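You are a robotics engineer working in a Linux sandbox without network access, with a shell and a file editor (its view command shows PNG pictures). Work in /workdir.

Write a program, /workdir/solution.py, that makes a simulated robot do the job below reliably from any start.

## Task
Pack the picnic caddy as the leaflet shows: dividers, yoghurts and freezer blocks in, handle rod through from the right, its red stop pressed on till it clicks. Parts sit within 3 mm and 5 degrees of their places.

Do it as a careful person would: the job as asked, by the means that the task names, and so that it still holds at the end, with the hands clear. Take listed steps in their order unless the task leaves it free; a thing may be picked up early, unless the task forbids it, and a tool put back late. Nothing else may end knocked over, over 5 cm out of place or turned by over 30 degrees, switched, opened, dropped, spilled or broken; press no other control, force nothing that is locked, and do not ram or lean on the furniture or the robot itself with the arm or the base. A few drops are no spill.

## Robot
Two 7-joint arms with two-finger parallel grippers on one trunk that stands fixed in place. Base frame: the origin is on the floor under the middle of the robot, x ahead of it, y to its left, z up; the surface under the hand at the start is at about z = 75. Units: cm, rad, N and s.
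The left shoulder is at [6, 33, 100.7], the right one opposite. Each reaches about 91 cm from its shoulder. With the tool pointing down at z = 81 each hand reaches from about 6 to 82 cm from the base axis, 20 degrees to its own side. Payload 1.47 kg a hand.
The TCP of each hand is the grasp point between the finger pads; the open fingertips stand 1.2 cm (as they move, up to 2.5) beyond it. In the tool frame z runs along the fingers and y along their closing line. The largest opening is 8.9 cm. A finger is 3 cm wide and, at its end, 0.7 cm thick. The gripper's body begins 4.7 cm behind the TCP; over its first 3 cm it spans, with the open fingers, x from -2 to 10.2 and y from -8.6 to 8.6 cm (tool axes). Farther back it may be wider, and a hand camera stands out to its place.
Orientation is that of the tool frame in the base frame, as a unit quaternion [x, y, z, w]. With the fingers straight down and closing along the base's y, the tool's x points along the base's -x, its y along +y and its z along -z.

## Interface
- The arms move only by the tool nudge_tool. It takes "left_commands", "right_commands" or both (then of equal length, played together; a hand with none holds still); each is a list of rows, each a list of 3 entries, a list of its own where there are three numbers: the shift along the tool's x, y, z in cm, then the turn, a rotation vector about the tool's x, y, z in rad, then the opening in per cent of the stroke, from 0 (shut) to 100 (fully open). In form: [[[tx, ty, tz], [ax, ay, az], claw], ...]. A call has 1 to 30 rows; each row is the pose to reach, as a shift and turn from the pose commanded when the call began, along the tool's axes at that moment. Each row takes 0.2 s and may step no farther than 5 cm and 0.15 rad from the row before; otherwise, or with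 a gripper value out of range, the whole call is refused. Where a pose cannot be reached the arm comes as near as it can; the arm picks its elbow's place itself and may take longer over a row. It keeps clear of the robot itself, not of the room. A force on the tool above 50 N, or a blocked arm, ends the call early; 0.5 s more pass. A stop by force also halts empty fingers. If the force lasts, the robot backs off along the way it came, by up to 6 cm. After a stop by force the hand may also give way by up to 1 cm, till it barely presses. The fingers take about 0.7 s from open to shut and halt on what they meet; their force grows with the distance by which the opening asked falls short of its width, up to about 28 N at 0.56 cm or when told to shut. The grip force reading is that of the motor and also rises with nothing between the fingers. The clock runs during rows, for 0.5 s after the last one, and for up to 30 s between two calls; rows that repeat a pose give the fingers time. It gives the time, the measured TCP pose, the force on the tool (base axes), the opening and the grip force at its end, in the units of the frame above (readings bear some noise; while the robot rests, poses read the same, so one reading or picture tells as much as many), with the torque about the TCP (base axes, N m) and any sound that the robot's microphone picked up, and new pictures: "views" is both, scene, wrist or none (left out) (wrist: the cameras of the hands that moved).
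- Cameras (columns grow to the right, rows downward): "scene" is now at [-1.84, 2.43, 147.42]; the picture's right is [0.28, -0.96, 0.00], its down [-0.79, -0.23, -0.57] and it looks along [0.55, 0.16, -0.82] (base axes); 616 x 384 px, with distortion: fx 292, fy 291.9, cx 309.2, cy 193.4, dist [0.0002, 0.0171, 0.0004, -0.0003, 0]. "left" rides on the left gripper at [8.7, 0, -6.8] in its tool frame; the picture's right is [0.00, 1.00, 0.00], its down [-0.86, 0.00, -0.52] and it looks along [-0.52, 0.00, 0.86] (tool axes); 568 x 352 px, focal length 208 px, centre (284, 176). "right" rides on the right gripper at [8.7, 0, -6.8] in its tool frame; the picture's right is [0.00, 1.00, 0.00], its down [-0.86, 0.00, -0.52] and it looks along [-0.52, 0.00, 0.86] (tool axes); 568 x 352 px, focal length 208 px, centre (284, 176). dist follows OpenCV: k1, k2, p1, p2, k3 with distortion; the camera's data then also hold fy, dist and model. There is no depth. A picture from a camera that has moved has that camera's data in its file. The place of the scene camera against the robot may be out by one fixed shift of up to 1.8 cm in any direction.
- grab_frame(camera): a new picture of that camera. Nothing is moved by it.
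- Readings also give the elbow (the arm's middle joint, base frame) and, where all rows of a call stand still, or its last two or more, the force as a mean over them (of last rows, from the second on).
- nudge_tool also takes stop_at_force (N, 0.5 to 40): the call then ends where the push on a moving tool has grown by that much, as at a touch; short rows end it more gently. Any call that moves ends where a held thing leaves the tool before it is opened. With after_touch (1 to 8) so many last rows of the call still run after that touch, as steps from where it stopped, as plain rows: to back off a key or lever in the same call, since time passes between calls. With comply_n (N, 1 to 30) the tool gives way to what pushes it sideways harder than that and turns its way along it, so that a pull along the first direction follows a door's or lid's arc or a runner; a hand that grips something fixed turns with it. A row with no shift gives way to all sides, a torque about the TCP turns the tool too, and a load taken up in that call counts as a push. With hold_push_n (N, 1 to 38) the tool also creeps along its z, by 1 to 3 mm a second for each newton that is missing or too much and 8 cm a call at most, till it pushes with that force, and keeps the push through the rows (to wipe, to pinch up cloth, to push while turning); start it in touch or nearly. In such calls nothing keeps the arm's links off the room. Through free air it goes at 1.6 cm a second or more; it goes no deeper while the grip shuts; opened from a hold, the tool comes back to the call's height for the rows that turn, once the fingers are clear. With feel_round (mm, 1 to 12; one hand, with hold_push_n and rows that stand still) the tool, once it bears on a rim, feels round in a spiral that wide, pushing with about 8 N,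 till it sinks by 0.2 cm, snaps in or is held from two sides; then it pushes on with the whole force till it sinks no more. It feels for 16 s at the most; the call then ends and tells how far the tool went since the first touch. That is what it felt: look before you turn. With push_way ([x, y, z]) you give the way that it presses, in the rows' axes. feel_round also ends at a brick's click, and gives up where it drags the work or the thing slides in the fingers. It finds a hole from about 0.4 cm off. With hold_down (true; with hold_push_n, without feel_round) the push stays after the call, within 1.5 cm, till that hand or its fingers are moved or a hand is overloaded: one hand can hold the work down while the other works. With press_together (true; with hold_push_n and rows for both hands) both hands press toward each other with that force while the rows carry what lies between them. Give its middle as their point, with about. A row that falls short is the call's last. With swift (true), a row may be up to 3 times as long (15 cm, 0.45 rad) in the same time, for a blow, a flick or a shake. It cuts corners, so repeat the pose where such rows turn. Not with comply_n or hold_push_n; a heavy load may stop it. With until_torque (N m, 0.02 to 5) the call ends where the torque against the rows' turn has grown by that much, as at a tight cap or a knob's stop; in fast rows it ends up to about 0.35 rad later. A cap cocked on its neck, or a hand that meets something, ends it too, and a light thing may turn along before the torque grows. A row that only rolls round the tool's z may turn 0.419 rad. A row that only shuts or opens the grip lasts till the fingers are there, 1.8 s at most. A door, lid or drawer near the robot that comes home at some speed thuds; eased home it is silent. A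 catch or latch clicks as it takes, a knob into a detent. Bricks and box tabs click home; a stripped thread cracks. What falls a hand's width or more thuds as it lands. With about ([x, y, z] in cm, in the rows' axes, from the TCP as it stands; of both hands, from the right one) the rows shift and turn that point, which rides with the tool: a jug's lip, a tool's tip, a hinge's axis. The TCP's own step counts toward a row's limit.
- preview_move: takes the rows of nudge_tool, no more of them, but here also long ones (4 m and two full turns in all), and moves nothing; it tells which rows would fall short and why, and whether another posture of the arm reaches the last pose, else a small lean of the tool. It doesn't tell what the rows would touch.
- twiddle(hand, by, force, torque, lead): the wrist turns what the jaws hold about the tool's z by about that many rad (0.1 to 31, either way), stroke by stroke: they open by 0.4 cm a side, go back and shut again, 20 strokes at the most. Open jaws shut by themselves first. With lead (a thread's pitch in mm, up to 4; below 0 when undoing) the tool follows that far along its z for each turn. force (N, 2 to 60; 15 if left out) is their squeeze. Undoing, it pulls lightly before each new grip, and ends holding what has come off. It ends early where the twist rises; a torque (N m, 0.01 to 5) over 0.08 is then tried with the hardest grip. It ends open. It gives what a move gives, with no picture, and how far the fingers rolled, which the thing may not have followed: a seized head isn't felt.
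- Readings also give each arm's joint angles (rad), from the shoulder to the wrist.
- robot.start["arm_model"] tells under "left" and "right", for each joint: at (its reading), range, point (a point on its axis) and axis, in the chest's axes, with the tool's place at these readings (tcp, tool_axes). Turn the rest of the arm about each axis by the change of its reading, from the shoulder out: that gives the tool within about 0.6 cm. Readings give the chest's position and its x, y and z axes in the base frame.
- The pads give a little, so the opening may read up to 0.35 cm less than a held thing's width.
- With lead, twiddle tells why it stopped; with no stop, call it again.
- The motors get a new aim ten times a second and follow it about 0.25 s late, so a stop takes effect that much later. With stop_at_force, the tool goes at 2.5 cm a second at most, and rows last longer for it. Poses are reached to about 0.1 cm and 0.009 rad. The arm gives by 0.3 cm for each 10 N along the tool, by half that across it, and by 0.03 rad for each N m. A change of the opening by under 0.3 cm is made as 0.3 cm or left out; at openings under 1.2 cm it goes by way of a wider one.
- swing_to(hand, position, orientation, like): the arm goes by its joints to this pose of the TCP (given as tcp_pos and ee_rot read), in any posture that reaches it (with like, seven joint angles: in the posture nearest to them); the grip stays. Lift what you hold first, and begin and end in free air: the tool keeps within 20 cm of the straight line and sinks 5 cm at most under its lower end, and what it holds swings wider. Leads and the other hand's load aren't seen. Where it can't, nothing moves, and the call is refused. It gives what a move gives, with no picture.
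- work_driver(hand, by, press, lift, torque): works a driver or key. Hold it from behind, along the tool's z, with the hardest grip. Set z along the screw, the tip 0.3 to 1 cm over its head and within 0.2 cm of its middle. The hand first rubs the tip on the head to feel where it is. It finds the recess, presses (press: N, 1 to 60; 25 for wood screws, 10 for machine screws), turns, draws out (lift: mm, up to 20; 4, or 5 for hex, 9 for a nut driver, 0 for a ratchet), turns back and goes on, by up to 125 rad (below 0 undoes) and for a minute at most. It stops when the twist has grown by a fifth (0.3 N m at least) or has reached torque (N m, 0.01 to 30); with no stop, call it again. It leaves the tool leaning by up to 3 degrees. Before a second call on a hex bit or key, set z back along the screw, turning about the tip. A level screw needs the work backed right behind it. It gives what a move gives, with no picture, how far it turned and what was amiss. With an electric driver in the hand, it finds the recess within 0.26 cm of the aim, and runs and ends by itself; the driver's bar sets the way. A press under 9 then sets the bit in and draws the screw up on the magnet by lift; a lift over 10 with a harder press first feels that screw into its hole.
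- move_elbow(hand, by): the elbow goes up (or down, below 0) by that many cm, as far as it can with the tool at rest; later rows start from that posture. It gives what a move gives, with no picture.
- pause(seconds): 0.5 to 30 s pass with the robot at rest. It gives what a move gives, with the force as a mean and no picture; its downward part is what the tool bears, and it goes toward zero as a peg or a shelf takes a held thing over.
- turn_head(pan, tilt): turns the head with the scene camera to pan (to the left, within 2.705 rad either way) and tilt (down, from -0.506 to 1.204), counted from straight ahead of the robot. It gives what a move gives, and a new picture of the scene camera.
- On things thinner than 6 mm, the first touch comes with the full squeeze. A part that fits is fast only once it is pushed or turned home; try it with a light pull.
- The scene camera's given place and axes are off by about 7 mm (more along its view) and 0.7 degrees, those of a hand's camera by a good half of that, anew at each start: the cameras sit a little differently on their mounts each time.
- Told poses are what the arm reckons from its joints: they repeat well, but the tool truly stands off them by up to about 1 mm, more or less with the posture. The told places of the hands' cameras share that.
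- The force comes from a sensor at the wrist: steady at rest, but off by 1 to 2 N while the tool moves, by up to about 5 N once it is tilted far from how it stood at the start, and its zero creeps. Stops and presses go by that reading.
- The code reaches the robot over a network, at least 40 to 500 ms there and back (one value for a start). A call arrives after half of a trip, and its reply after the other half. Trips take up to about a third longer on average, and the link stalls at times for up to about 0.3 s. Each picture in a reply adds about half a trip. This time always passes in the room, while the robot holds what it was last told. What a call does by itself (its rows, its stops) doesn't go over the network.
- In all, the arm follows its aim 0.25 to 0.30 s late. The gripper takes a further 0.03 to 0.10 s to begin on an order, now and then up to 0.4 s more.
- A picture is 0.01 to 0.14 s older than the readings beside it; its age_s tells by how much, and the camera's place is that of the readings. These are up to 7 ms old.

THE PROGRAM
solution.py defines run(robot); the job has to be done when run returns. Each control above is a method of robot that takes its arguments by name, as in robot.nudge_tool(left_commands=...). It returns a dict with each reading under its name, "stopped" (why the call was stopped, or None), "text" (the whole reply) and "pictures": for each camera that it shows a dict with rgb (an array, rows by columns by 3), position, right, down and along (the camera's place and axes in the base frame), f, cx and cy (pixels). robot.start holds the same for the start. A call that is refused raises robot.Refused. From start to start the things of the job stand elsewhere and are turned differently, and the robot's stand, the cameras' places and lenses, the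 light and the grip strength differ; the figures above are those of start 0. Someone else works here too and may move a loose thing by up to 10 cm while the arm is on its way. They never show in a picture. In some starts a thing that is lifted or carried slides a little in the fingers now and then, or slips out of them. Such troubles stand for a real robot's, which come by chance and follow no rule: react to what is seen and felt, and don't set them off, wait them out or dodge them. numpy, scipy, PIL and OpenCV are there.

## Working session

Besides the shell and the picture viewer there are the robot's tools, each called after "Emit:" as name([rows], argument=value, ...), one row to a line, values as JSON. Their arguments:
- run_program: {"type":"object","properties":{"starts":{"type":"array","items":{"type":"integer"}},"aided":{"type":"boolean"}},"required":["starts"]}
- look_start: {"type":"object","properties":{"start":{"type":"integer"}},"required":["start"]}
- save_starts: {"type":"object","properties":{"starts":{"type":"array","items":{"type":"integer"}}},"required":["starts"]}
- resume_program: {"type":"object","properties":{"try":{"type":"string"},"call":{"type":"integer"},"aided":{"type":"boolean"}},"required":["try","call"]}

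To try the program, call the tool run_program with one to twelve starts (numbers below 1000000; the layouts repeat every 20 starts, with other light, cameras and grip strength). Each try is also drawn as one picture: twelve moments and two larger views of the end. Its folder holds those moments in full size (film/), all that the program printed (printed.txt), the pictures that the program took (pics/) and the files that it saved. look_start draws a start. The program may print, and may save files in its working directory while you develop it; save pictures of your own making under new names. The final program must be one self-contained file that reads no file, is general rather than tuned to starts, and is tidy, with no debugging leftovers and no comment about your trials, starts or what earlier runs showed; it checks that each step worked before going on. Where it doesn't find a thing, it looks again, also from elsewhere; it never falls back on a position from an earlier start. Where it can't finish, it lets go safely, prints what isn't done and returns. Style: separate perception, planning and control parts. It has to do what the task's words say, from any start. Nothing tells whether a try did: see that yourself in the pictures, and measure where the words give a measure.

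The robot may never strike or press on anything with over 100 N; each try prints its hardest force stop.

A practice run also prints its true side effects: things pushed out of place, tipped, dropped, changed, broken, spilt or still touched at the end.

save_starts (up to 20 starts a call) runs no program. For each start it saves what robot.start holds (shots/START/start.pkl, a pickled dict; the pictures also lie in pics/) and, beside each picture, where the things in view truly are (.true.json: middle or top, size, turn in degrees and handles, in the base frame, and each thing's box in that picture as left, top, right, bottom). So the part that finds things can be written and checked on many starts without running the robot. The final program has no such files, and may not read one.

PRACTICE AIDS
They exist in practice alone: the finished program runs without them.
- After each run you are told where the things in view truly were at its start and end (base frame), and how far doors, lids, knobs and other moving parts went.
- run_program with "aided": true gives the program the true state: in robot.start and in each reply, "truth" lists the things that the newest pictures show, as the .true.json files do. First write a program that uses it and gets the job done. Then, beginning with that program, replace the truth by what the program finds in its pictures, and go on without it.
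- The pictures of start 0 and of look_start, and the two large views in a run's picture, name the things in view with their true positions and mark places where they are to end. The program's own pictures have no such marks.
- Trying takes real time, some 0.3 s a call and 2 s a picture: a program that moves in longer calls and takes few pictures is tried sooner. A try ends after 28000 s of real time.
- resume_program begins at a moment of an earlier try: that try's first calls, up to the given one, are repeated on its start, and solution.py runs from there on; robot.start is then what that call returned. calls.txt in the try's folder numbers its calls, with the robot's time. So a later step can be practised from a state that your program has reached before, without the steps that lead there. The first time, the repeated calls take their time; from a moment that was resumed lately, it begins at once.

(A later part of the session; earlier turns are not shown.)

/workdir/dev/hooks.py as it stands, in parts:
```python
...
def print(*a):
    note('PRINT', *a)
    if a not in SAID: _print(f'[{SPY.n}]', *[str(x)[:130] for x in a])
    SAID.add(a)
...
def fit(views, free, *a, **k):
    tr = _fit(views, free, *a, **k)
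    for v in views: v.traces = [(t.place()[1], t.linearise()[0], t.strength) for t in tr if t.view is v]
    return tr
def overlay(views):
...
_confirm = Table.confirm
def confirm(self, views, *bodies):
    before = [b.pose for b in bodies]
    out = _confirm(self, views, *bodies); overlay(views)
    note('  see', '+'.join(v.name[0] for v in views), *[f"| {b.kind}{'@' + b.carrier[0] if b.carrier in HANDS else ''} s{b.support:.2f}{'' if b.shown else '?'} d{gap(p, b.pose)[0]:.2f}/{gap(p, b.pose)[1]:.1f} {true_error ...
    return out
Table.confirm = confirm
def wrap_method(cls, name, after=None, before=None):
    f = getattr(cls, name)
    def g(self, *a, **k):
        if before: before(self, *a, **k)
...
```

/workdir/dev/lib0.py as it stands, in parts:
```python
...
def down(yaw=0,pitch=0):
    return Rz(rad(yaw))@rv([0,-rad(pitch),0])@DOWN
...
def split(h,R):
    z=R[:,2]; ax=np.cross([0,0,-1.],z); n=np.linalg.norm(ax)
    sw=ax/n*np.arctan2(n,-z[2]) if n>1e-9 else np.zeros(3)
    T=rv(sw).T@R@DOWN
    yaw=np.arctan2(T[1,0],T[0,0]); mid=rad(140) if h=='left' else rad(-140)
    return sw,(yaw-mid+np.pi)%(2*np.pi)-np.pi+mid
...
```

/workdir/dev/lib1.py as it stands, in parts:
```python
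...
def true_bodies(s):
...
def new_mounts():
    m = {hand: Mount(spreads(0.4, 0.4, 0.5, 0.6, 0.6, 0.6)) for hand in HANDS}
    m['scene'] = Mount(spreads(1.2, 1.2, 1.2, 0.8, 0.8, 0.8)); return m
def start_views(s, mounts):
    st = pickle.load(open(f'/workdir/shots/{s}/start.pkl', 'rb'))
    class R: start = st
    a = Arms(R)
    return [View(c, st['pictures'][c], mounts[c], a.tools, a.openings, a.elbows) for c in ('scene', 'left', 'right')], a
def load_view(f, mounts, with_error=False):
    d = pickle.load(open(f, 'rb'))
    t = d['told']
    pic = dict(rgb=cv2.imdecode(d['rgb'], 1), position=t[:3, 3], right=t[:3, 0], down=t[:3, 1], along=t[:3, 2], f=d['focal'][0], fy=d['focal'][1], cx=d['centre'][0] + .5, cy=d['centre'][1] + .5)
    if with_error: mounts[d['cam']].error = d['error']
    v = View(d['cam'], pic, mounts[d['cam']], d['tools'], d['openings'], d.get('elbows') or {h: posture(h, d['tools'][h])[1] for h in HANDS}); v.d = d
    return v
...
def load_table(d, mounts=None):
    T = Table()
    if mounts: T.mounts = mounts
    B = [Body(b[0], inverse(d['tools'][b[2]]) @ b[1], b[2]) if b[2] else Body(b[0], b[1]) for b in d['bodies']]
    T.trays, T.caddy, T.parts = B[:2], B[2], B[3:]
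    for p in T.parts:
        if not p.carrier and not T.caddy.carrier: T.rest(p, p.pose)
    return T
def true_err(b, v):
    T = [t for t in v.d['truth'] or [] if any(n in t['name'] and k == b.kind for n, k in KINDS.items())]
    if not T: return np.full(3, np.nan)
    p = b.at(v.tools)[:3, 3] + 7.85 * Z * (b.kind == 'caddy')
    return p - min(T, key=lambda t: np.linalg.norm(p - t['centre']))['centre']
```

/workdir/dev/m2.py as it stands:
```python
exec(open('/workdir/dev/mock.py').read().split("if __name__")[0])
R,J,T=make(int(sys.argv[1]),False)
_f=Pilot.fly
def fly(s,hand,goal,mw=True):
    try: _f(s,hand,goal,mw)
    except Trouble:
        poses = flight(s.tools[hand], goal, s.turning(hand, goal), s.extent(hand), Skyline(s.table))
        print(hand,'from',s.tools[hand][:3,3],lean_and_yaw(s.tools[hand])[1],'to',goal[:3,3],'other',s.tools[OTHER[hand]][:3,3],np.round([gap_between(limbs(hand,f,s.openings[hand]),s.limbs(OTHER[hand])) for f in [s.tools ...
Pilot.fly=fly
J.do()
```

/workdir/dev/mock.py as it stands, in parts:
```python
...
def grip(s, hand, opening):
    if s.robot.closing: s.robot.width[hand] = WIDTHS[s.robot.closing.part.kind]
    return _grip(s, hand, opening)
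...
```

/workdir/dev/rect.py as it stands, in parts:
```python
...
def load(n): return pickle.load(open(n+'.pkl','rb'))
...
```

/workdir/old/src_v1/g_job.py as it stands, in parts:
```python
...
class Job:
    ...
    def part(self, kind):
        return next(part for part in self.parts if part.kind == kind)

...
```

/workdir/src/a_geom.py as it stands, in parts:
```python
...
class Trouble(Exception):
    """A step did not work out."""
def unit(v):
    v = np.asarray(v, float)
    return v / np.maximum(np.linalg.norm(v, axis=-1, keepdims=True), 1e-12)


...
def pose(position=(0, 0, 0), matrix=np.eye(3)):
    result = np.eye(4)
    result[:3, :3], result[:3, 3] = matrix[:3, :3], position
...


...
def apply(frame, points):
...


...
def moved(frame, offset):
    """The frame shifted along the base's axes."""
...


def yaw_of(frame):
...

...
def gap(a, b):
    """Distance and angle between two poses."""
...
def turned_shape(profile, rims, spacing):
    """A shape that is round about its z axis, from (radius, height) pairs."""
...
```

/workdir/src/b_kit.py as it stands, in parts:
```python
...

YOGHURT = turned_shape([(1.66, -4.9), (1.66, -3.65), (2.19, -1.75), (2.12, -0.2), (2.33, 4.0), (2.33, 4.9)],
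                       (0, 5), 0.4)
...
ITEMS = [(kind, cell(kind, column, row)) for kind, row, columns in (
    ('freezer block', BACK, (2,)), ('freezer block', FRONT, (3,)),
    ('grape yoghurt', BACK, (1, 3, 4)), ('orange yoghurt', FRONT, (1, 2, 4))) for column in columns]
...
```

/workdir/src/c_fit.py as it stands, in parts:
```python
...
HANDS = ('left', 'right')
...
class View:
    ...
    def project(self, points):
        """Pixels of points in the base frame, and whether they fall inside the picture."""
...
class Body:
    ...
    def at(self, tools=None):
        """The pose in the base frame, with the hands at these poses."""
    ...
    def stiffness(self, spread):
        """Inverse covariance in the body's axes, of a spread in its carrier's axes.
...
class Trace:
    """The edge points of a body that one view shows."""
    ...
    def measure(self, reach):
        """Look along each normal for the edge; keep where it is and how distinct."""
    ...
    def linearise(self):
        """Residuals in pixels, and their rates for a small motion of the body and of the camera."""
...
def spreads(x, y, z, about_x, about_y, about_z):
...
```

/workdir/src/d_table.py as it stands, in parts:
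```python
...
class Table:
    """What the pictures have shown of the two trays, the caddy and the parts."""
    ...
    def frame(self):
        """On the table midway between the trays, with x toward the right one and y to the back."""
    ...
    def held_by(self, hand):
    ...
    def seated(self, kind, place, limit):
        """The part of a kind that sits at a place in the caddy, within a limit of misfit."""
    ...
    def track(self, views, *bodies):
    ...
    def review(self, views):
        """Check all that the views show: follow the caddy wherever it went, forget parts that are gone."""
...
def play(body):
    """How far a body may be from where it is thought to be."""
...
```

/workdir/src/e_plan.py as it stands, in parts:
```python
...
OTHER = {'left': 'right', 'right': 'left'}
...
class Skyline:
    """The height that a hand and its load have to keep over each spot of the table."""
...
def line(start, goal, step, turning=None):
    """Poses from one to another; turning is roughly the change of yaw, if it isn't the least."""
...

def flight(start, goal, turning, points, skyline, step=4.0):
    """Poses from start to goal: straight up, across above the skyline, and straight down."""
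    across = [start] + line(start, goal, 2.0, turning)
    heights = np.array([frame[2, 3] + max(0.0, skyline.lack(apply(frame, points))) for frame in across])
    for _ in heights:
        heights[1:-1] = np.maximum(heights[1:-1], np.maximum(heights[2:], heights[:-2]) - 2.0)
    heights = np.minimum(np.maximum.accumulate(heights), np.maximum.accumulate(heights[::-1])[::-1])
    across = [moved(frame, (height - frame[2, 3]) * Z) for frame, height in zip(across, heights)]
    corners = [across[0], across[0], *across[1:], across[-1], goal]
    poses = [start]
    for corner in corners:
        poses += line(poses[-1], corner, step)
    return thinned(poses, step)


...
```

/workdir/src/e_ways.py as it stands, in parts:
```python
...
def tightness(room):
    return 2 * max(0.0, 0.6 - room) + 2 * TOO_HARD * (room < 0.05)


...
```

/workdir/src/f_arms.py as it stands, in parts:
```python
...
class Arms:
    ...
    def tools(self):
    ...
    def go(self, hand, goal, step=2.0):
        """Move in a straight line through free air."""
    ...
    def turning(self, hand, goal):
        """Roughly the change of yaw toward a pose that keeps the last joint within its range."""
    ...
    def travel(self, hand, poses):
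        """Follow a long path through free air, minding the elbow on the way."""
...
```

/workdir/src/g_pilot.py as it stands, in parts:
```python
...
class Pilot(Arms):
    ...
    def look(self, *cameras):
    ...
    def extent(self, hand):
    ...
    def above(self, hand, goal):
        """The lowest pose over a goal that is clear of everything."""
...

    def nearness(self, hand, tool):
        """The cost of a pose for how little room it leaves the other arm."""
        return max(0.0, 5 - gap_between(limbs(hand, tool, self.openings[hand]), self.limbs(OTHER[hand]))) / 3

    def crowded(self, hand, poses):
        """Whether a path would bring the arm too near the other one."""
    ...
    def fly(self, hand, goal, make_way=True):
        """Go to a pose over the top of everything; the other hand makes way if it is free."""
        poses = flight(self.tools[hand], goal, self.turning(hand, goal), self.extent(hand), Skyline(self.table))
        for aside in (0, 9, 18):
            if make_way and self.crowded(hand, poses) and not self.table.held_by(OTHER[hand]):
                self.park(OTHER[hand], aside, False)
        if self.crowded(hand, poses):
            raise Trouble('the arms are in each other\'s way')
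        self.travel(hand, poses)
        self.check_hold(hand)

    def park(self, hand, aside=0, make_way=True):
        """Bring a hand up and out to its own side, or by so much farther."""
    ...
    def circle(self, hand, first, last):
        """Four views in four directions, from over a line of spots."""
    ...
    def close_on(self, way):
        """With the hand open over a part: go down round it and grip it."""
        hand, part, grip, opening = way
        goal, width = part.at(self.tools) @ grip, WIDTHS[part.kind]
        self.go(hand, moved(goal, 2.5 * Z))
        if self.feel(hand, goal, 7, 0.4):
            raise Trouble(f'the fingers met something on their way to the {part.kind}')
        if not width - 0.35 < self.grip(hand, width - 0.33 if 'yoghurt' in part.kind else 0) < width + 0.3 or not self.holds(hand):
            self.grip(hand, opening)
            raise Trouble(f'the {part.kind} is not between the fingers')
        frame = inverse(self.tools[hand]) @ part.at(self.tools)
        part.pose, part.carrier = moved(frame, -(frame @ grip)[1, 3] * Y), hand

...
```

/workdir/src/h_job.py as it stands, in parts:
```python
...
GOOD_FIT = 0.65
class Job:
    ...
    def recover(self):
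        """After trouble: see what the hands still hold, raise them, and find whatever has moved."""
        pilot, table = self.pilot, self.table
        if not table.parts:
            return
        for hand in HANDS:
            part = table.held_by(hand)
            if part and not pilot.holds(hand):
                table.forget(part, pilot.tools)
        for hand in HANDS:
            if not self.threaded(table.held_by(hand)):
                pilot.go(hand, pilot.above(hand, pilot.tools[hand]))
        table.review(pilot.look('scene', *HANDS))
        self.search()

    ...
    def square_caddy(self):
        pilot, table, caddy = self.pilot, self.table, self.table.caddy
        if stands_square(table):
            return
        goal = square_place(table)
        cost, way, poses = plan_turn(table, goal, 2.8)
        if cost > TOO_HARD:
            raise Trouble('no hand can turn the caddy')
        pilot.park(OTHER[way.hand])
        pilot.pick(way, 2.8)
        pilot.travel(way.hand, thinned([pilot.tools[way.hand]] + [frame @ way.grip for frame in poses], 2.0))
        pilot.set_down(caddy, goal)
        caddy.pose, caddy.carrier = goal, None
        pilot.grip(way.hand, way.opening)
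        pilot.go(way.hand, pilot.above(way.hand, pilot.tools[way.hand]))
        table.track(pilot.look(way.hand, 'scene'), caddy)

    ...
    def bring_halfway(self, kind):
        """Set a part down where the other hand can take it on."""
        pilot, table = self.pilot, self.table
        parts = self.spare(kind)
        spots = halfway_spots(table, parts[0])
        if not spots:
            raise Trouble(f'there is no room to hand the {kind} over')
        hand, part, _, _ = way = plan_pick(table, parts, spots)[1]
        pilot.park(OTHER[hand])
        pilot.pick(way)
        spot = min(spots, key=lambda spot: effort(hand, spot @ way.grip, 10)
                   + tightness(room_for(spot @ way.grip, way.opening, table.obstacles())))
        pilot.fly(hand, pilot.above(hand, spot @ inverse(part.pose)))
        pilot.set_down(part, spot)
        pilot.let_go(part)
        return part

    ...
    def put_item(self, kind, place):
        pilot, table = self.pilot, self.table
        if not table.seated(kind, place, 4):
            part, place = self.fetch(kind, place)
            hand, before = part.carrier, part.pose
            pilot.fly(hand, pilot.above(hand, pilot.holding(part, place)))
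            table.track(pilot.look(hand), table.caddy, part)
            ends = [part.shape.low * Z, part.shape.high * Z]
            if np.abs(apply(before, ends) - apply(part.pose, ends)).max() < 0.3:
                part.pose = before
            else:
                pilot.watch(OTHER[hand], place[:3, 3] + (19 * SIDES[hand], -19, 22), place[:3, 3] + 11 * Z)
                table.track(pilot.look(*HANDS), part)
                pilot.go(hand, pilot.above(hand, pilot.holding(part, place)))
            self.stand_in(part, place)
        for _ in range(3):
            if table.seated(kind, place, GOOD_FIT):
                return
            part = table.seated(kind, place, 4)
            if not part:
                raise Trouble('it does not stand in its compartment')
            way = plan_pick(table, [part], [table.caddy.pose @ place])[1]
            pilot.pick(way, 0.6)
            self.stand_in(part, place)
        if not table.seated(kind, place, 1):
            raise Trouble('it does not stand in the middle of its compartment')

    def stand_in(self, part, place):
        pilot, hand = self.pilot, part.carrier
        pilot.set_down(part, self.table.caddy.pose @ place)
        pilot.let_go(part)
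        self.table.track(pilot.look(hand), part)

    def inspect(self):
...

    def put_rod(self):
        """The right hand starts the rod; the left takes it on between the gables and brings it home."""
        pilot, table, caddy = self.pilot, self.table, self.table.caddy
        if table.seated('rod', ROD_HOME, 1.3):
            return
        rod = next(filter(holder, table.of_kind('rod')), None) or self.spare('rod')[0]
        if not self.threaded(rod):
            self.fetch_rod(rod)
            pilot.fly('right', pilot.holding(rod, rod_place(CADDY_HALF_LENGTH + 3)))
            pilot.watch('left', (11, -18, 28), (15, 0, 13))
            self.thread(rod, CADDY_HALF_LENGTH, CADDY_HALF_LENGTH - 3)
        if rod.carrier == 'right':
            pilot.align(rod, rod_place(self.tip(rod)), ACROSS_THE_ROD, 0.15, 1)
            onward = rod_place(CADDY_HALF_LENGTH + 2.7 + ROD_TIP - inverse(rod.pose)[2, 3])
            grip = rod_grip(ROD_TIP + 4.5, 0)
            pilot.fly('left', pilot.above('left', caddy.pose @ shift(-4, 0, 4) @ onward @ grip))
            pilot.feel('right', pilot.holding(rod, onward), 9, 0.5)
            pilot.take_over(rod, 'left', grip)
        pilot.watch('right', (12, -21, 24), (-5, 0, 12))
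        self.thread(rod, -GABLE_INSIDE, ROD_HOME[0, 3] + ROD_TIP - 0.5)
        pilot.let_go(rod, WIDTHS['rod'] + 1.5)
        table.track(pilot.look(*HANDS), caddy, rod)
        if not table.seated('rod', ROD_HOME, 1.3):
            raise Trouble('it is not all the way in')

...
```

View /workdir/m0.png

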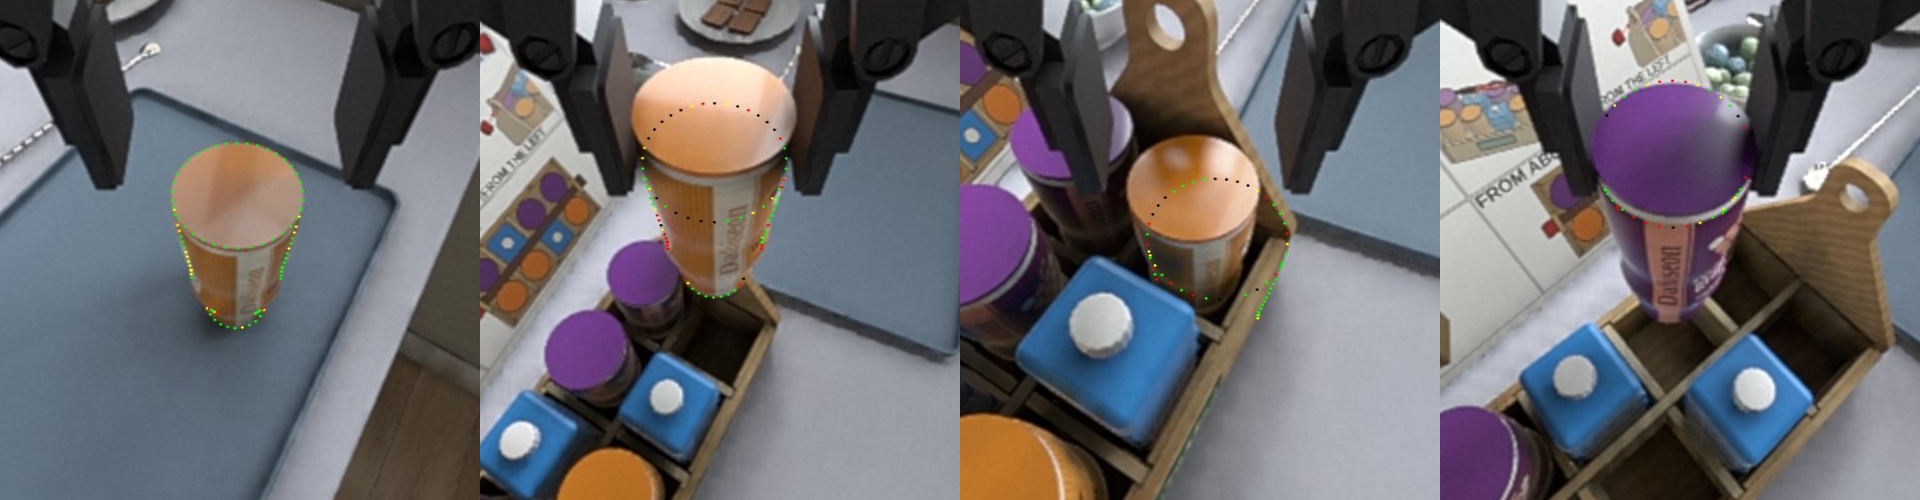

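```bash
cd /workdir && cat > dev/m4.py <<'E'
exec(open('/workdir/dev/lib1.py').read())
looks=[]
for run in sys.argv[1:]:
    for ln in open(f'/workdir/runs/{run}/notes.txt'):
        w=ln.split()
        if len(w)>4 and w[2]=='see' and w[3] in ('l','r') and 'yoghurt' in ln: looks.append(f'/workdir/runs/{run}/v{int(w[0]):04d}.pkl')
for kind in ('grape yoghurt','orange yoghurt'):
    prof=np.array(YOGHURT.profile); L=[]
    for f in looks:
        m=new_mounts(); v=load_view(f,m,True); T=load_table(v.d,m); tool=v.tools[v.name]
        p=min([p for p in T.parts if p.kind in dict(ITEMS)],key=lambda p: np.linalg.norm((p.at(v.tools)-tool)[:2,3]))
        if p.kind!=kind: continue
        if not p.carrier: p.pose[2,3]=80.3
        L.append((v,T,p))
    for it in range(3):
        sh=turned_shape([tuple(x) for x in prof],(0,5),0.3); H=np.eye(8)/0.3**2; g=np.zeros(8); sup=[]; E={}
        for v,T,p in L:
            p.shape=sh; sp=spreads(.15,.1,.05,.3,.3,.3) if p.carrier in HANDS else spreads(.6,.6,.02,.1,.1,4)
            tr=fit([v],{p:sp},T.bodies,reaches=(4,3,2))
            if not tr: continue
            t=tr[0]; r,J,_=t.linearise(); w=t.strength*np.where(t.outline,1,.4)/(1+(r/1.0)**2); sup.append(p.support)
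            E.setdefault('held' if p.carrier in HANDS else 'caddy' if p.carrier else 'tray',[]).append(true_err(p,v)@v.tools[v.name][:3,:3])
            rad=(J[:,:3]*unit(t.points*[1,1,0])).sum(1); z=t.points[:,2]
            S=np.c_[np.array([np.interp(z,prof[:,1],np.eye(6)[k]) for k in range(6)]).T*rad[:,None], J[:,2]*(z<prof[0,1]+.01), J[:,2]*(z>prof[5,1]-.01)]
            A=J.T@(w[:,None]*J)+p.stiffness(sp); B=J.T@(w[:,None]*S)
            H+=S.T@(w[:,None]*S)-B.T@np.linalg.solve(A,B); g+=S.T@(w*r)-B.T@np.linalg.solve(A,J.T@(w*r)*0)
        d=np.linalg.solve(H,g); print(kind,round(np.mean(sup),3),{k:np.nanmean(x,0) for k,x in E.items()},'d',d)
        prof[:,0]+=d[:6]; prof[5,1]+=d[7]
    print(prof.round(2).tolist())
E
python dev/m4.py 017_start2 017_start5 017_start14 012_start5 012_start2
```

```text
grape yoghurt 0.854 {'tray': array([ 0.03,  0.01, -0.05]), 'held': array([-0.03,  0.02, -0.04]), 'caddy': array([ 0.08,  0.02, -0.03])} d [ 0.02  0.14  0.03  0.05  0.04  0.04 -0.28 -0.14]
grape yoghurt 0.865 {'tray': array([-0.06,  0.01, -0.05]), 'held': array([-0.12,  0.01, -0.04]), 'caddy': array([-0.02,  0.02, -0.03])} d [ 0.01  0.05  0.01  0.02  0.    0.01 -0.18 -0.02]
grape yoghurt 0.873 {'tray': array([-0.09,  0.01, -0.05]), 'held': array([-0.16,  0.01, -0.04]), 'caddy': array([-0.04,  0.02, -0.04])} d [ 0.01  0.04  0.01  0.02  0.01  0.01 -0.21 -0.04]
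[[1.7, -4.9], [1.89, -3.65], [2.23, -1.75], [2.21, -0.2], [2.38, 4.0], [2.39, 4.69]]
orange yoghurt 0.83 {'tray': array([ 0.04, -0.01, -0.01]), 'held': array([ 0.09,  0.01, -0.1 ]), 'caddy': array([ 0.14, -0.01, -0.04])} d [ 0.09  0.21  0.09  0.08  0.09  0.05 -0.09 -0.17]
orange yoghurt 0.943 {'tray': array([-0.1 , -0.  , -0.01]), 'held': array([-0.02,  0.  , -0.12]), 'caddy': array([-0.02, -0.01, -0.05])} d [ 0.01  0.02 -0.01  0.01  0.02 -0.    0.03  0.04]
orange yoghurt 0.964 {'tray': array([-0.11, -0.  , -0.01]), 'held': array([-0.06,  0.  , -0.12]), 'caddy': array([-0.01, -0.01, -0.06])} d [-0.01 -0.01 -0.01 -0.   -0.   -0.01  0.07  0.05]
[[1.75, -4.9], [1.88, -3.65], [2.26, -1.75], [2.2, -0.2], [2.44, 4.0], [2.38, 4.82]]
```

```bash
cd /workdir && cat > dev/m5.py <<'E'
# true moves of the caddy and of the things in it, by step
import sys,glob,pickle,numpy as np
np.set_printoptions(precision=1,suppress=True)
for run in sys.argv[1:]:
    steps=[(int(l.split()[0]),' '.join(l.split()[-2:])) for l in open(f'/workdir/runs/{run}/notes.txt') if ' STEP ' in l]; last=None; out=run
    for f in sorted(glob.glob(f'/workdir/runs/{run}/v*.pkl')):
        n=int(f[-8:-4]); d=pickle.load(open(f,'rb')); c=[t for t in d['truth'] or [] if 'picnic' in t['name']]
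        if c:
            p=tuple(c[0]['centre'][:2])
            if p!=last: k=[i for i,s in enumerate(steps) if s[0]<n][-1]; out+=f' | {n} #{k} {steps[k][1][:5]} {p}'
            last=p
    print(out)
E
python dev/m5.py 017_start2 017_start5 017_start14 017_start1 | cut -c1-700; awk '$1>=246 && $1<=262' runs/017_start5/log.txt | cut -c1-150
```

```text
017_start2 | 1 #0 the k (60.6, 9.9) | 48 #2 short (60.5, 10.1) | 52 #3 short (60.5, 10.4) | 98 #4 short (60.3, 10.3) | 103 #5 long  (60.4, 10.1)
017_start5 | 1 #0 the k (49.0, 0.0) | 52 #2 short (49.0, 0.1) | 56 #3 short (49.0, 0.5) | 104 #4 short (49.0, 0.3) | 108 #5 long  (48.9, 0.1) | 122 #5 long  (48.9, 0.0) | 131 #5 long  (48.9, 0.1)
017_start14 | 1 #0 the k (39.8, 7.1) | 53 #2 short (39.9, 7.3) | 57 #3 short (39.8, 7.6) | 115 #4 short (39.7, 7.5) | 119 #5 long  (39.7, 7.2) | 325 #15 the r (39.6, 7.2)
017_start1 | 1 #0 the k (46.4, 20.5) | 55 #3 short (46.3, 20.9) | 79 #3 short (46.4, 20.9) | 99 #3 short (46.3, 20.9) | 122 #4 short (46.4, 20.8) | 126 #5 long  (46.3, 20.5) | 139 #5 long  (46.4, 20.5)
247 nudge_tool 559.2 {} ('R', 2, [46.26, 3.18, 89.86], [20.0, -28.09, 126.51], -0.552, 6.32, [-0.1, -0.1, -0.2]) 
248 nudge_tool 563.7 {} ('R', 17, [33.67, -33.99, 89.63], [-6.32, -29.5, 127.59], -2.271, 6.32, [-0.1, 0.0, -0.1]) 
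250 nudge_tool 565.6 {} ('R', 2, [33.45, -33.88, 88.56], [-5.8, -29.69, 127.8], -2.267, 6.32, [-0.2, -0.1, 0.0]) 
251 nudge_tool 568.0 {'stop_at_force': 7} ('R', 7, [33.51, -33.87, 86.0], [-4.3, -30.08, 128.51], -2.281, 6.32, [-0.1, -0.2, 0.2]) 
252 nudge_tool 569.7 {} ('R', 2, [33.49, -33.88, 86.02], [-4.3, -30.08, 128.51], -2.281, 4.73, [-0.3, -0.1, 0.2]) 
253 nudge_tool 571.6 {} ('R', 5, [33.42, -33.87, 88.53], [-6.0, -29.9, 127.69], -2.278, 4.73, [-0.1, 0.0, -1.2]) 
254 nudge_tool 575.6 {} ('R', 15, [45.18, -7.52, 102.55], [8.91, -30.09, 130.19], -1.454, 4.73, [0.0, -0.2, -1.1]) 
256 nudge_tool 578.0 {} ('R', 2, [45.04, -7.74, 102.53], [8.59, -30.0, 130.22], -1.461, 4.73, [0.0, -0.1, -1.1]) 
257 nudge_tool 585.0 {'stop_at_force': 5} ('R', 30, [45.06, -7.74, 87.76], [13.59, -30.29, 129.3], -1.372, 4.73, [-0.1, -0.1, -1.1]) 
258 nudge_tool 586.1 {'stop_at_force': 5} ('R', 1, [45.1, -7.72, 87.24], [14.01, -30.29, 129.3], -1.363, 4.73, [-0.1, -0.2, -1.4]) 
259 nudge_tool 589.2 {'stop_at_force': 4} ('R', 17, [45.12, -7.73, 86.34], [14.59, -30.32, 129.09], -1.349, 4.73, [-0.3, -0.3, 0.5]) STOP
260 nudge_tool 590.7 {} ('R', 2, [45.12, -7.73, 86.34], [14.59, -30.32, 129.09], -1.34, 5.17, [-0.2, -0.2, 0.2]) 
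261 nudge_tool 592.6 {} ('R', 5, [45.08, -7.66, 89.82], [12.49, -30.2, 129.61], -1.386, 5.17, [0.0, -0.1, 0.1]) 
```

```bash
cd /workdir && cat > dev/m6.py <<'E'
exec(open('/workdir/dev/m4.py').read().split("for kind in (")[0])
for kind in ('grape yoghurt','orange yoghurt'):
    L=[]
    for f in looks:
        m=new_mounts(); v=load_view(f,m,True); T=load_table(v.d,m); tool=v.tools[v.name]
        p=min([p for p in T.parts if p.kind in dict(ITEMS)],key=lambda p: np.linalg.norm((p.at(v.tools)-tool)[:2,3]))
        if p.kind==kind: L.append((v,T,p,p.pose))
    for r,z in ((2.33,4.9),(2.36,4.9),(2.39,4.9),(2.36,4.85)):
        sh=turned_shape([(1.72,-4.9),(1.86,-3.65),(2.24,-1.75),(2.19,-.2),(r+.02,4),(r,z)],(0,5),0.4); E={}
        for v,T,p,p0 in L:
            p.shape=sh; p.pose=p0; fit([v],{p:play(p)},T.bodies,reaches=(4,3,2,1.5))
            E.setdefault('held' if p.carrier in HANDS else 'caddy' if p.carrier else 'tray',[]).append([*(true_err(p,v)@v.tools[v.name][:3,:3])[[0,2]],p.support])
        print(kind[:6],r,z,*[f'{k} {np.nanmean(x,0)}' for k,x in E.items()])
E
python dev/m6.py 017_start2 017_start5 017_start14 012_start5 012_start2
```

```text
grape  2.33 4.9 tray [-0.03 -0.03  0.96] held [-0.14  0.04  0.85] caddy [ 0.05 -0.04  0.92]
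grape  2.36 4.9 tray [-0.05 -0.02  0.96] held [-0.16  0.08  0.84] caddy [ 0.04 -0.03  0.95]
grape  2.39 4.9 tray [-0.06 -0.01  0.93] held [-0.17  0.11  0.83] caddy [ 0.04 -0.02  0.94]
grape  2.36 4.85 tray [-0.06 -0.03  0.96] held [-0.15  0.03  0.84] caddy [ 0.01 -0.03  0.94]
orange 2.33 4.9 tray [-0.   -0.05  0.96] held [ 0.02 -0.09  0.93] caddy [ 0.09 -0.06  0.91]
orange 2.36 4.9 tray [-0.02 -0.03  0.98] held [-0.   -0.05  0.94] caddy [ 0.06 -0.05  0.95]
orange 2.39 4.9 tray [-0.03 -0.02  0.96] held [-0.02 -0.01  0.94] caddy [ 0.06 -0.04  0.96]
orange 2.36 4.85 tray [-0.03 -0.04  0.98] held [ 0.01 -0.1   0.94] caddy [ 0.04 -0.05  0.92]
```

```bash
cd /workdir && python - <<'E'
def sub(f, a, b, n=1):
    s=open(f).read(); assert s.count(a)>=1, (f,a); open(f,'w').write(s.replace(a,b) if n==0 else s.replace(a,b,n))
def between(f, a, b, new):
    s=open(f).read(); i=s.index(a); j=s.index(b,i) if b else len(s); open(f,'w').write(s[:i]+new+s[j:])
P='src/g_pilot.py'; J='src/h_job.py'
sub('src/b_kit.py','[(1.66, -4.9), (1.66, -3.65), (2.19, -1.75), (2.12, -0.2), (2.33, 4.0), (2.33, 4.9)]','[(1.72, -4.9), (1.86, -3.65), (2.24, -1.75), (2.19, -0.2), (2.37, 4.0), (2.35, 4.9)]')
sub('src/e_ways.py','(room < 0.05)','(room < 0)')
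between('src/e_plan.py','def flight(','    heights = np.array([frame','''def flight(start, goal, turning, points, skyline, bulge, step=4.0):
    """Poses from start to goal: straight up, across above the skyline, and straight down.

    The way across is bent by the bulge.
    """
    across = [start] + line(start, goal, 2.0, turning)
    across = [moved(frame, bulge * np.sin(phase)) for frame, phase in zip(across, np.linspace(0, np.pi, len(across)))]
''')
between(P,'    def fly(','        self.travel(hand, poses)','''    def route(self, hand, goal):
        """The straightest path to a pose that keeps clear of the other arm, if there is any."""
        start, skyline = self.tools[hand], Skyline(self.table)
        away = unit(((start + goal) / 2 - self.tools[OTHER[hand]])[:3, 3] * [1, 1, 0])
        bulges = (0, 5, 10) if self.table.held_by(OTHER[hand]) else (0,)
        paths = (flight(start, goal, self.turning(hand, goal), self.extent(hand), skyline, bulge * away) for bulge in bulges)
        return next((poses for poses in paths if not self.crowded(hand, poses)), None)

    def fly(self, hand, goal, make_way=True):
        """Go to a pose over the top of everything; the other hand makes way if it is free."""
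        poses = self.route(hand, goal)
        for aside in (0, 9, 18):
            if not poses and make_way and not self.table.held_by(OTHER[hand]):
                self.park(OTHER[hand], aside, False)
                poses = self.route(hand, goal)
        if not poses:
            raise Trouble('the arms are in each other\\'s way')
''')
sub(P,'''    def nearness(''','''    def rise(self, hand):
        goal = self.above(hand, self.tools[hand])
        if gap(goal, self.tools[hand])[0] > 0.3:
            self.go(hand, goal)

    def nearness(''')
sub(P,'''        self.grip(hand, opening)
        self.fly(hand, moved(part.at() @ grip, 3.5 * Z))
        self.table.track(self.look(hand), part)
''','''        self.rise(hand)
        self.grip(hand, opening)
        self.fly(hand, moved(part.at() @ grip, 3.5 * Z))
        self.table.track(self.look(hand), *filter(None, [part.carrier, part]))
''')
sub(J,"pilot.go(hand, pilot.above(hand, pilot.tools[hand]))","pilot.rise(hand)")
sub(J,"pilot.go(way.hand, pilot.above(way.hand, pilot.tools[way.hand]))","pilot.rise(way.hand)")
sub(J,"self.table.track(pilot.look(hand), part)\n","self.table.track(pilot.look(hand), self.table.caddy, part)\n")
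between(J,"        pilot.park(OTHER[hand])\n        table.review(pilot.circle","    def put_rod(",'''        for _ in range(3):
            pilot.park(OTHER[hand])
            table.review(pilot.circle(hand, middle, middle))
            if all(table.seated(kind, place, GOOD_FIT) for kind, place in ITEMS):
                return
            for kind, place in ITEMS:
                self.put_item(kind, place)

''')
sub('dev/hooks.py',"    out = _confirm(self, views, *bodies); overlay(views)\n","""    out = _confirm(self, views, *bodies)
    for v in views:
        tr = [t for t in (Trace(v, b, [o for o in self.bodies if o is not b]) for b in bodies) if len(t.points) > 3]
        for t in tr: t.measure(1.5)
        v.traces = [(t.place()[1], t.linearise()[0], t.strength) for t in tr]
    overlay(views)
""")
sub('dev/m2.py',"Skyline(s.table))","Skyline(s.table), 0*Z)")
E
(python dev/mock.py 0 1 2 3 4 5 6 7 8 9 > /tmp/a.txt 2>&1 &) ; python dev/mock.py 10 11 12 13 14 15 16 17 18 19 >/tmp/b.txt 2>&1; sleep 20; cat /tmp/a.txt /tmp/b.txt | uniq | cut -c1-75 | sed 's/np.float64//g'; python dev/build.py hooks.py
```

```text
0 calls 276 [] {'gap': (2.71, 'thread the rod'), '-strain': (-1.35, 'find t
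1 calls 264 [] {'gap': (0.93, 'put in the freezer block'), '-strain': (-1.5
2 calls 287 [] {'gap': (1.19, 'put in the orange yoghurt'), '-strain': (np.
3 calls 275 [] {'gap': (2.1, 'put in the freezer block'), '-strain': (-1.25
4 calls 316 [] {'gap': (1.62, 'put in the short divider'), '-strain': (np.f
5 calls 268 [] {'gap': (1.23, 'thread the rod'), '-strain': (-1.12, 'find t
6 calls 270 [] {'gap': (2.8, 'thread the rod'), '-strain': (-1.5, 'find the
7 calls 295 [] {'gap': (1.23, 'thread the rod'), '-strain': ((-1.
8 calls 273 [] {'gap': (1.78, 'put in the orange yoghurt'), '-strain': (-0.
9 calls 267 [] {'gap': (1.49, 'put in the freezer block'), '-strain': (-1.2
10 calls 276 [] {'gap': (1.75, 'thread the rod'), '-strain': (-1.52, 'find 
11 calls 289 [] {'gap': (2.09, 'put in the freezer block'), '-strain': (-1.
12 calls 277 [] {'gap': (1.23, 'thread the rod'), '-strain': (-1.08, 'find 
13 calls 264 [] {'gap': (1.82, 'put in the short divider'), '-strain': (-0.
14 calls 256 [] {'gap': (2.22, 'thread the rod'), '-strain': (-1.12, 'find 
15 calls 294 [] {'gap': (1.23, 'thread the rod'), '-strain': (-1.26, 'find 
16 calls 273 [] {'gap': (0.55, 'put in the freezer block'), '-strain': (-1.
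17 calls 278 [] {'gap': (1.23, 'thread the rod'), '-strain': (-1.1, 'find t
18 calls 293 [] {'gap': (1.81, 'put in the short divider'), '-strain': (-1.
19 calls 278 [] {'gap': (1.23, 'thread the rod'), '-strain': (-1.11, 'find 
2039 lines
```

Emit:
run_program(starts=[14,1], aided=true)

```text
start 14: the program ran to its end; ended at 792 s after 401 calls; force stops 0; side effects: none; picture: runs/018_start14/film.png
truly, at the start (base frame, cm): wooden picnic caddy middle [39.8, 7.1, 82.8], turned -90.0 degrees; short divider middle [35.8, 44.9, 77.8], turned -87.0 degrees; short divider middle [36.4, 30.1, 77.8], turned -87.0 degrees; short divider middle [30.8, 44.7, 77.8], turned -87.0 degrees; long divider middle [40.9, 37.7, 77.8], turned -87.0 degrees; handle rod middle [25.7, 37.1, 77.0], turned -72.0 degrees; sealed grape yoghurt middle [38.2, -12.7, 80.3], turned -92.0 degrees; sealed grape yoghurt middle [38.0, -20.3, 80.3], turned -92.0 degrees; sealed grape yoghurt middle [37.7, -27.9, 80.3], turned -92.0 degrees; blue freezer block middle [37.5, -35.5, 80.2], turned -92.0 degrees; sealed orange yoghurt middle [29.0, -12.4, 80.3], turned -92.0 degrees; sealed orange yoghurt middle [28.8, -20.0, 80.3], turned -92.0 degrees; sealed orange yoghurt middle [28.5, -27.6, 80.3], turned -92.0 degrees; blue freezer block middle [28.3, -35.2, 80.2], turned -92.0 degrees; red end stop middle [31.1, 29.9, 76.3], turned -87.0 degrees; caddy leaflet middle [65.5, 5.5, 88.3], turned -90.0 degrees
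truly, at the end (base frame, cm): wooden picnic caddy middle [39.7, 7.2, 82.8], turned -90.0 degrees; short divider middle [39.8, 12.9, 78.1], turned 0.0 degrees; short divider middle [39.8, 7.2, 78.1], turned -180.0 degrees; short divider middle [39.8, 1.5, 78.1], turned 0.0 degrees; long divider middle [39.8, 7.2, 78.1], turned 90.0 degrees; handle rod middle [39.7, 7.1, 88.9], turned 0.0 degrees; sealed grape yoghurt middle [42.5, 15.6, 80.6], turned -90.0 degrees; sealed grape yoghurt middle [42.6, 4.4, 80.6], turned -90.0 degrees; sealed grape yoghurt middle [42.7, -1.3, 80.6], turned -91.0 degrees; blue freezer block middle [42.6, 10.1, 80.5], turned -90.0 degrees; sealed orange yoghurt middle [36.9, 15.7, 80.6], turned -90.0 degrees; sealed orange yoghurt middle [36.9, 10.0, 80.6], turned -90.0 degrees; sealed orange yoghurt middle [36.9, -1.2, 80.6], turned -90.0 degrees; blue freezer block middle [36.9, 4.4, 80.5], turned -90.0 degrees; red end stop middle [39.7, 20.3, 88.9], turned 0.0 degrees; mug middle [52.0, 44.5, 79.7], turned 110.0 degrees
[401] The caddy is packed.
calls 401 clock 792

start 1: the program ran to its end; ended at 849 s after 449 calls; force stops 0; side effects: none; picture: runs/018_start1/film.png
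truly, at the start (base frame, cm): wooden picnic caddy middle [46.4, 20.5, 82.8], turned -86.0 degrees; short divider middle [42.6, 57.2, 77.8], turned -90.0 degrees; short divider middle [42.5, 42.4, 77.8], turned -90.0 degrees; short divider middle [37.6, 57.2, 77.8], turned -90.0 degrees; long divider middle [47.3, 49.7, 77.8], turned -90.0 degrees; handle rod middle [32.1, 49.9, 77.0], turned -75.0 degrees; sealed grape yoghurt middle [42.9, 0.2, 80.3], turned -90.0 degrees; sealed grape yoghurt middle [42.9, -7.4, 80.3], turned -90.0 degrees; sealed grape yoghurt middle [42.9, -15.0, 80.3], turned -90.0 degrees; blue freezer block middle [42.8, -22.6, 80.2], turned -90.0 degrees; sealed orange yoghurt middle [33.7, 0.3, 80.3], turned -90.0 degrees; sealed orange yoghurt middle [33.7, -7.3, 80.3], turned -90.0 degrees; sealed orange yoghurt middle [33.7, -14.9, 80.3], turned -90.0 degrees; blue freezer block middle [33.6, -22.5, 80.2], turned -90.0 degrees; red end stop middle [37.1, 42.4, 76.3], turned -90.0 degrees; right caddy tray middle [38.3, -11.1, 75.6], turned -90.0 degrees
truly, at the end (base frame, cm): wooden picnic caddy middle [46.5, 20.5, 82.8], turned -85.0 degrees; short divider middle [46.0, 26.2, 78.1], turned 5.0 degrees; short divider middle [46.5, 20.5, 78.1], turned -175.0 degrees; short divider middle [46.9, 14.8, 78.1], turned -175.0 degrees; long divider middle [46.4, 20.5, 78.1], turned 95.0 degrees; handle rod middle [46.5, 20.4, 88.9], turned 11.0 degrees; sealed grape yoghurt middle [49.6, 17.8, 80.6], turned -85.0 degrees; sealed grape yoghurt middle [48.7, 29.1, 80.6], turned -86.0 degrees; sealed grape yoghurt middle [50.0, 12.3, 80.6], turned -83.0 degrees; blue freezer block middle [44.0, 17.5, 80.5], turned -85.0 degrees; sealed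 orange yoghurt middle [43.0, 28.7, 80.6], turned -85.0 degrees; sealed orange yoghurt middle [43.5, 23.0, 80.6], turned -85.0 degrees; sealed orange yoghurt middle [44.4, 11.8, 80.6], turned -86.0 degrees; blue freezer block middle [49.2, 23.6, 80.5], turned -86.0 degrees; red end stop middle [45.4, 33.6, 88.9], turned 5.0 degrees; left caddy tray middle [39.4, 49.8, 75.9], turned -90.0 degrees
[449] The caddy is packed.
calls 449 clock 849
```

View /workdir/runs/018_start1/film.png

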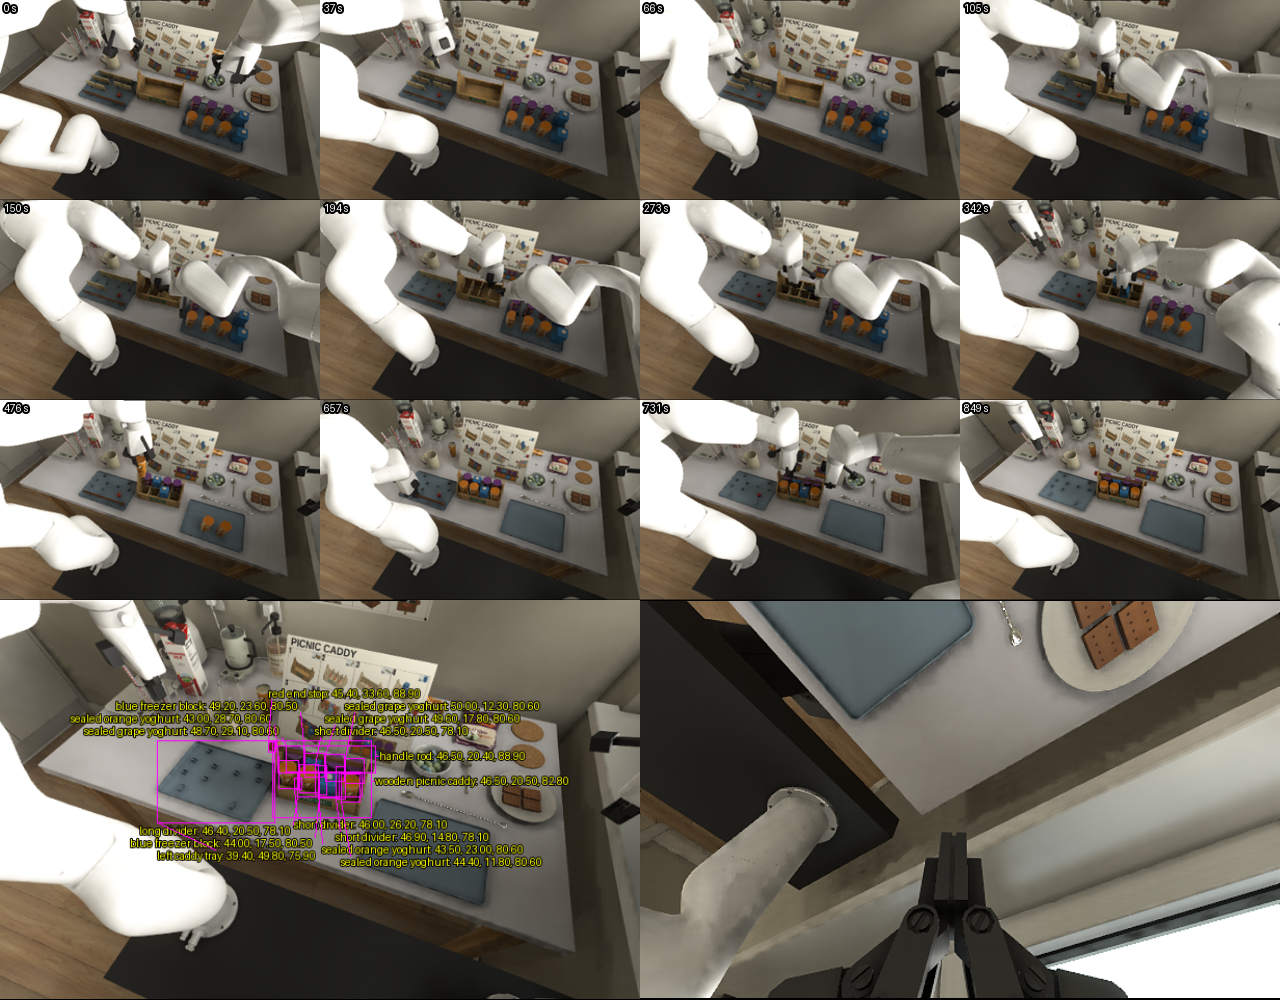

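```bash
cd /workdir && awk '/STEP check the packing/{f=1} f' runs/018_start1/notes.txt | cut -c1-165 | grep -v "see .*+.*+" | awk '/STEP press/{g=1} g || /STEP|feel|plan|grip/' | cut -c1-150
```

```text
309 575 STEP check the packing
319 600   plan orange yoghurt 2.37 left [44.28 11.98 80.72] yaw 134 open 6.35 3.9s
325 617   feel left 7 False short [ 0.02 -0.01  0.  ] [-0.2 -1.  -0.6]
326 619   grip left orange yoghurt asked 4.32 got 4.67 16.7
329 624   feel left 4 True short [ 0.1  -0.06  1.04] [-0.4 -1.2 -0.3]
340 645 STEP thread the rod
345 656   feel left 7 False short [-0.05 -0.07 -0.06] [-0.3 -0.7 -0.4]
346 657   grip left rod asked 0 got 1.36 27.4
355 675   feel right 7 False short [ 0.06  0.02 -0.09] [ 0.2  0.3 -0.8]
356 676   grip right rod asked 0 got 1.36 28.1
375 707   feel right 5 False short [ 0.06 -0.02 -0.08] [ 0.1  0.4 -1.1]
382 728   feel right 9 False short [-0.05  0.11 -0.06] [ 0.2  0.4 -0.8]
388 735   feel left 7 False short [-0.02 -0.05 -0.07] [-0.4 -0.9 -0.4]
389 737   grip left rod asked 0 got 1.36 28.1
400 761   feel left 5 True short [ 0.05 -0.57 -0.02] [-0.5 -1.7 -0.4]
404 764 STEP press the stop on
408 772   see l | stop s1.00 d0.18/0.0 err[ 0.04 -0.05  0.  ] tilt 0
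410 775   feel left 7 False short [0.04 0.01 0.05] [ 0.3 -0.5 -0.5]
411 777   grip left stop asked 0 got 2.28 27.8
415 783   see l+r | caddy s1.00 d0.01/0.1 err[0.01 0.   0.11] tilt 0 | stop@l s0.96 d0.06/0.5 err[-0.01  0.07  0.1 ] tilt 90
418 786   see l+r | caddy s0.98 d0.02/0.0 err[ 0.03 -0.01  0.11] tilt 0 | stop@l s0.91 d0.04/0.4 err[-0.04  0.09  0.12] tilt 90
423 804   feel right 2.5 True short [ 0.04 -0.6  -0.06] [-0.1 -0.2 -1.1]
425 804   see l+r | caddy s0.99 d0.04/0.1 err[0.03 0.03 0.09] tilt 0 | stop@l s0.95 d0.04/0.0 err[-0.02  0.06  0.09] tilt 90
428 807   see l+r | caddy s1.00 d0.03/0.0 err[0.02 0.05 0.09] tilt 0 | stop@l s0.95 d0.08/4.8 err[ 0.01 -0.03  0.1 ] tilt 89
431 809   see l+r | caddy s1.00 d0.02/0.1 err[0.04 0.07 0.08] tilt 0 | stop@l s1.00 d0.11/0.4 err[ 0.02 -0.15  0.06] tilt 94
433 815   feel left 6 False short [-0.06  0.09  0.05] [-1.7  0.6 -0.2]
433 815   rest stop in caddy [-13.05  -0.06  14.02] [-1.  0.  0.] 1.0
438 826   feel left 2.5 True short [-0.06  0.66  0.06] [-1.  -0.4 -0.3]
439 827   both 0.15 [-1.3  1.7 -0.2] [ 0.2 -2.1 -0.7] [45.31 36.03 90.17] [47.52  5.43 90.  ] False
440 829   both 0.15 [-1.1  5.6 -0.3] [-0.3 -5.8 -0.2] [45.2  36.02 90.15] [47.61  5.43 90.03] False
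441 830   both 0.15 [-1.2  7.5 -0.1] [-0.9 -7.6  0.5] [45.2  36.01 90.15] [47.61  5.43 90.03] False
442 831   both 0.15 [-1.9 11.4  0. ] [ -3.5 -12.4   2.1] [45.21 36.   90.14] [47.62  5.45 90.03] False
443 833   both 0.15 [-1.7 13.9  0.2] [ -3.8 -13.9   2.7] [45.23 35.99 90.14] [47.63  5.45 90.04] False
444 834   both 0.15 [-2.  15.6  0.1] [ -3.9 -17.1   3.5] [45.21 35.98 90.14] [47.65  5.45 90.04] False
445 835    ! nudge_tool heard: snap | heard: snap
445 835   both 0.15 [-3.4 17.6  1.4] [ -4.  -19.    4.4] [45.24 35.86 90.15] [47.75  5.46 90.05] True
446 838   both -2.25 [-0.7 -1.  -0.2] [-0.2 -0.1 -0.8] [45.22 37.3  90.14] [47.63  4.18 90.01] True
449 849 PRINT The caddy is packed.
```

```bash
cd /workdir && cat > dev/w1.py <<'E'
exec(open('/workdir/dev/lib1.py').read())
ims=[]
for s in (1,11,5,2):
    V,a=start_views(s,new_mounts()); v=V[0]; B=true_bodies(s); T=Table(); T.trays=B[:2]
    im=cv2.resize(v.rgb[...,::-1],None,fx=1.5,fy=1.5,interpolation=cv2.INTER_CUBIC).copy()
    print(s,T.frame[:2,3],yaw_of(T.frame),T.half_gap)
    for x,c in ((60,(0,255,0)),(70,(0,255,255)),(80,(0,0,255)),(90,(255,0,0))):
        for z in (-75,0):
            p=v.project(apply(T.frame,[[x,-30,z],[x,45,z]]))[0]*1.5; cv2.line(im,tuple(p[0].astype(int)),tuple(p[1].astype(int)),c,1)
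        p=v.project(apply(T.frame,[[x,45,-75],[x,45,40]]))[0]*1.5; cv2.line(im,tuple(p[0].astype(int)),tuple(p[1].astype(int)),c,1)
    ims.append(im[:,424:])
cv2.imwrite('m0.png',np.hstack(ims))
E
python dev/w1.py
```

```text
1 [38.79 19.28] -90.9650389541317 15.429316148247565
11 [43.08 23.25] -90.2194443062662 18.273146056388946
5 [38.42  0.07] -90.32847343377279 15.525501633879827
2 [53.38  9.53] -89.51880327047694 17.09172560126016
```

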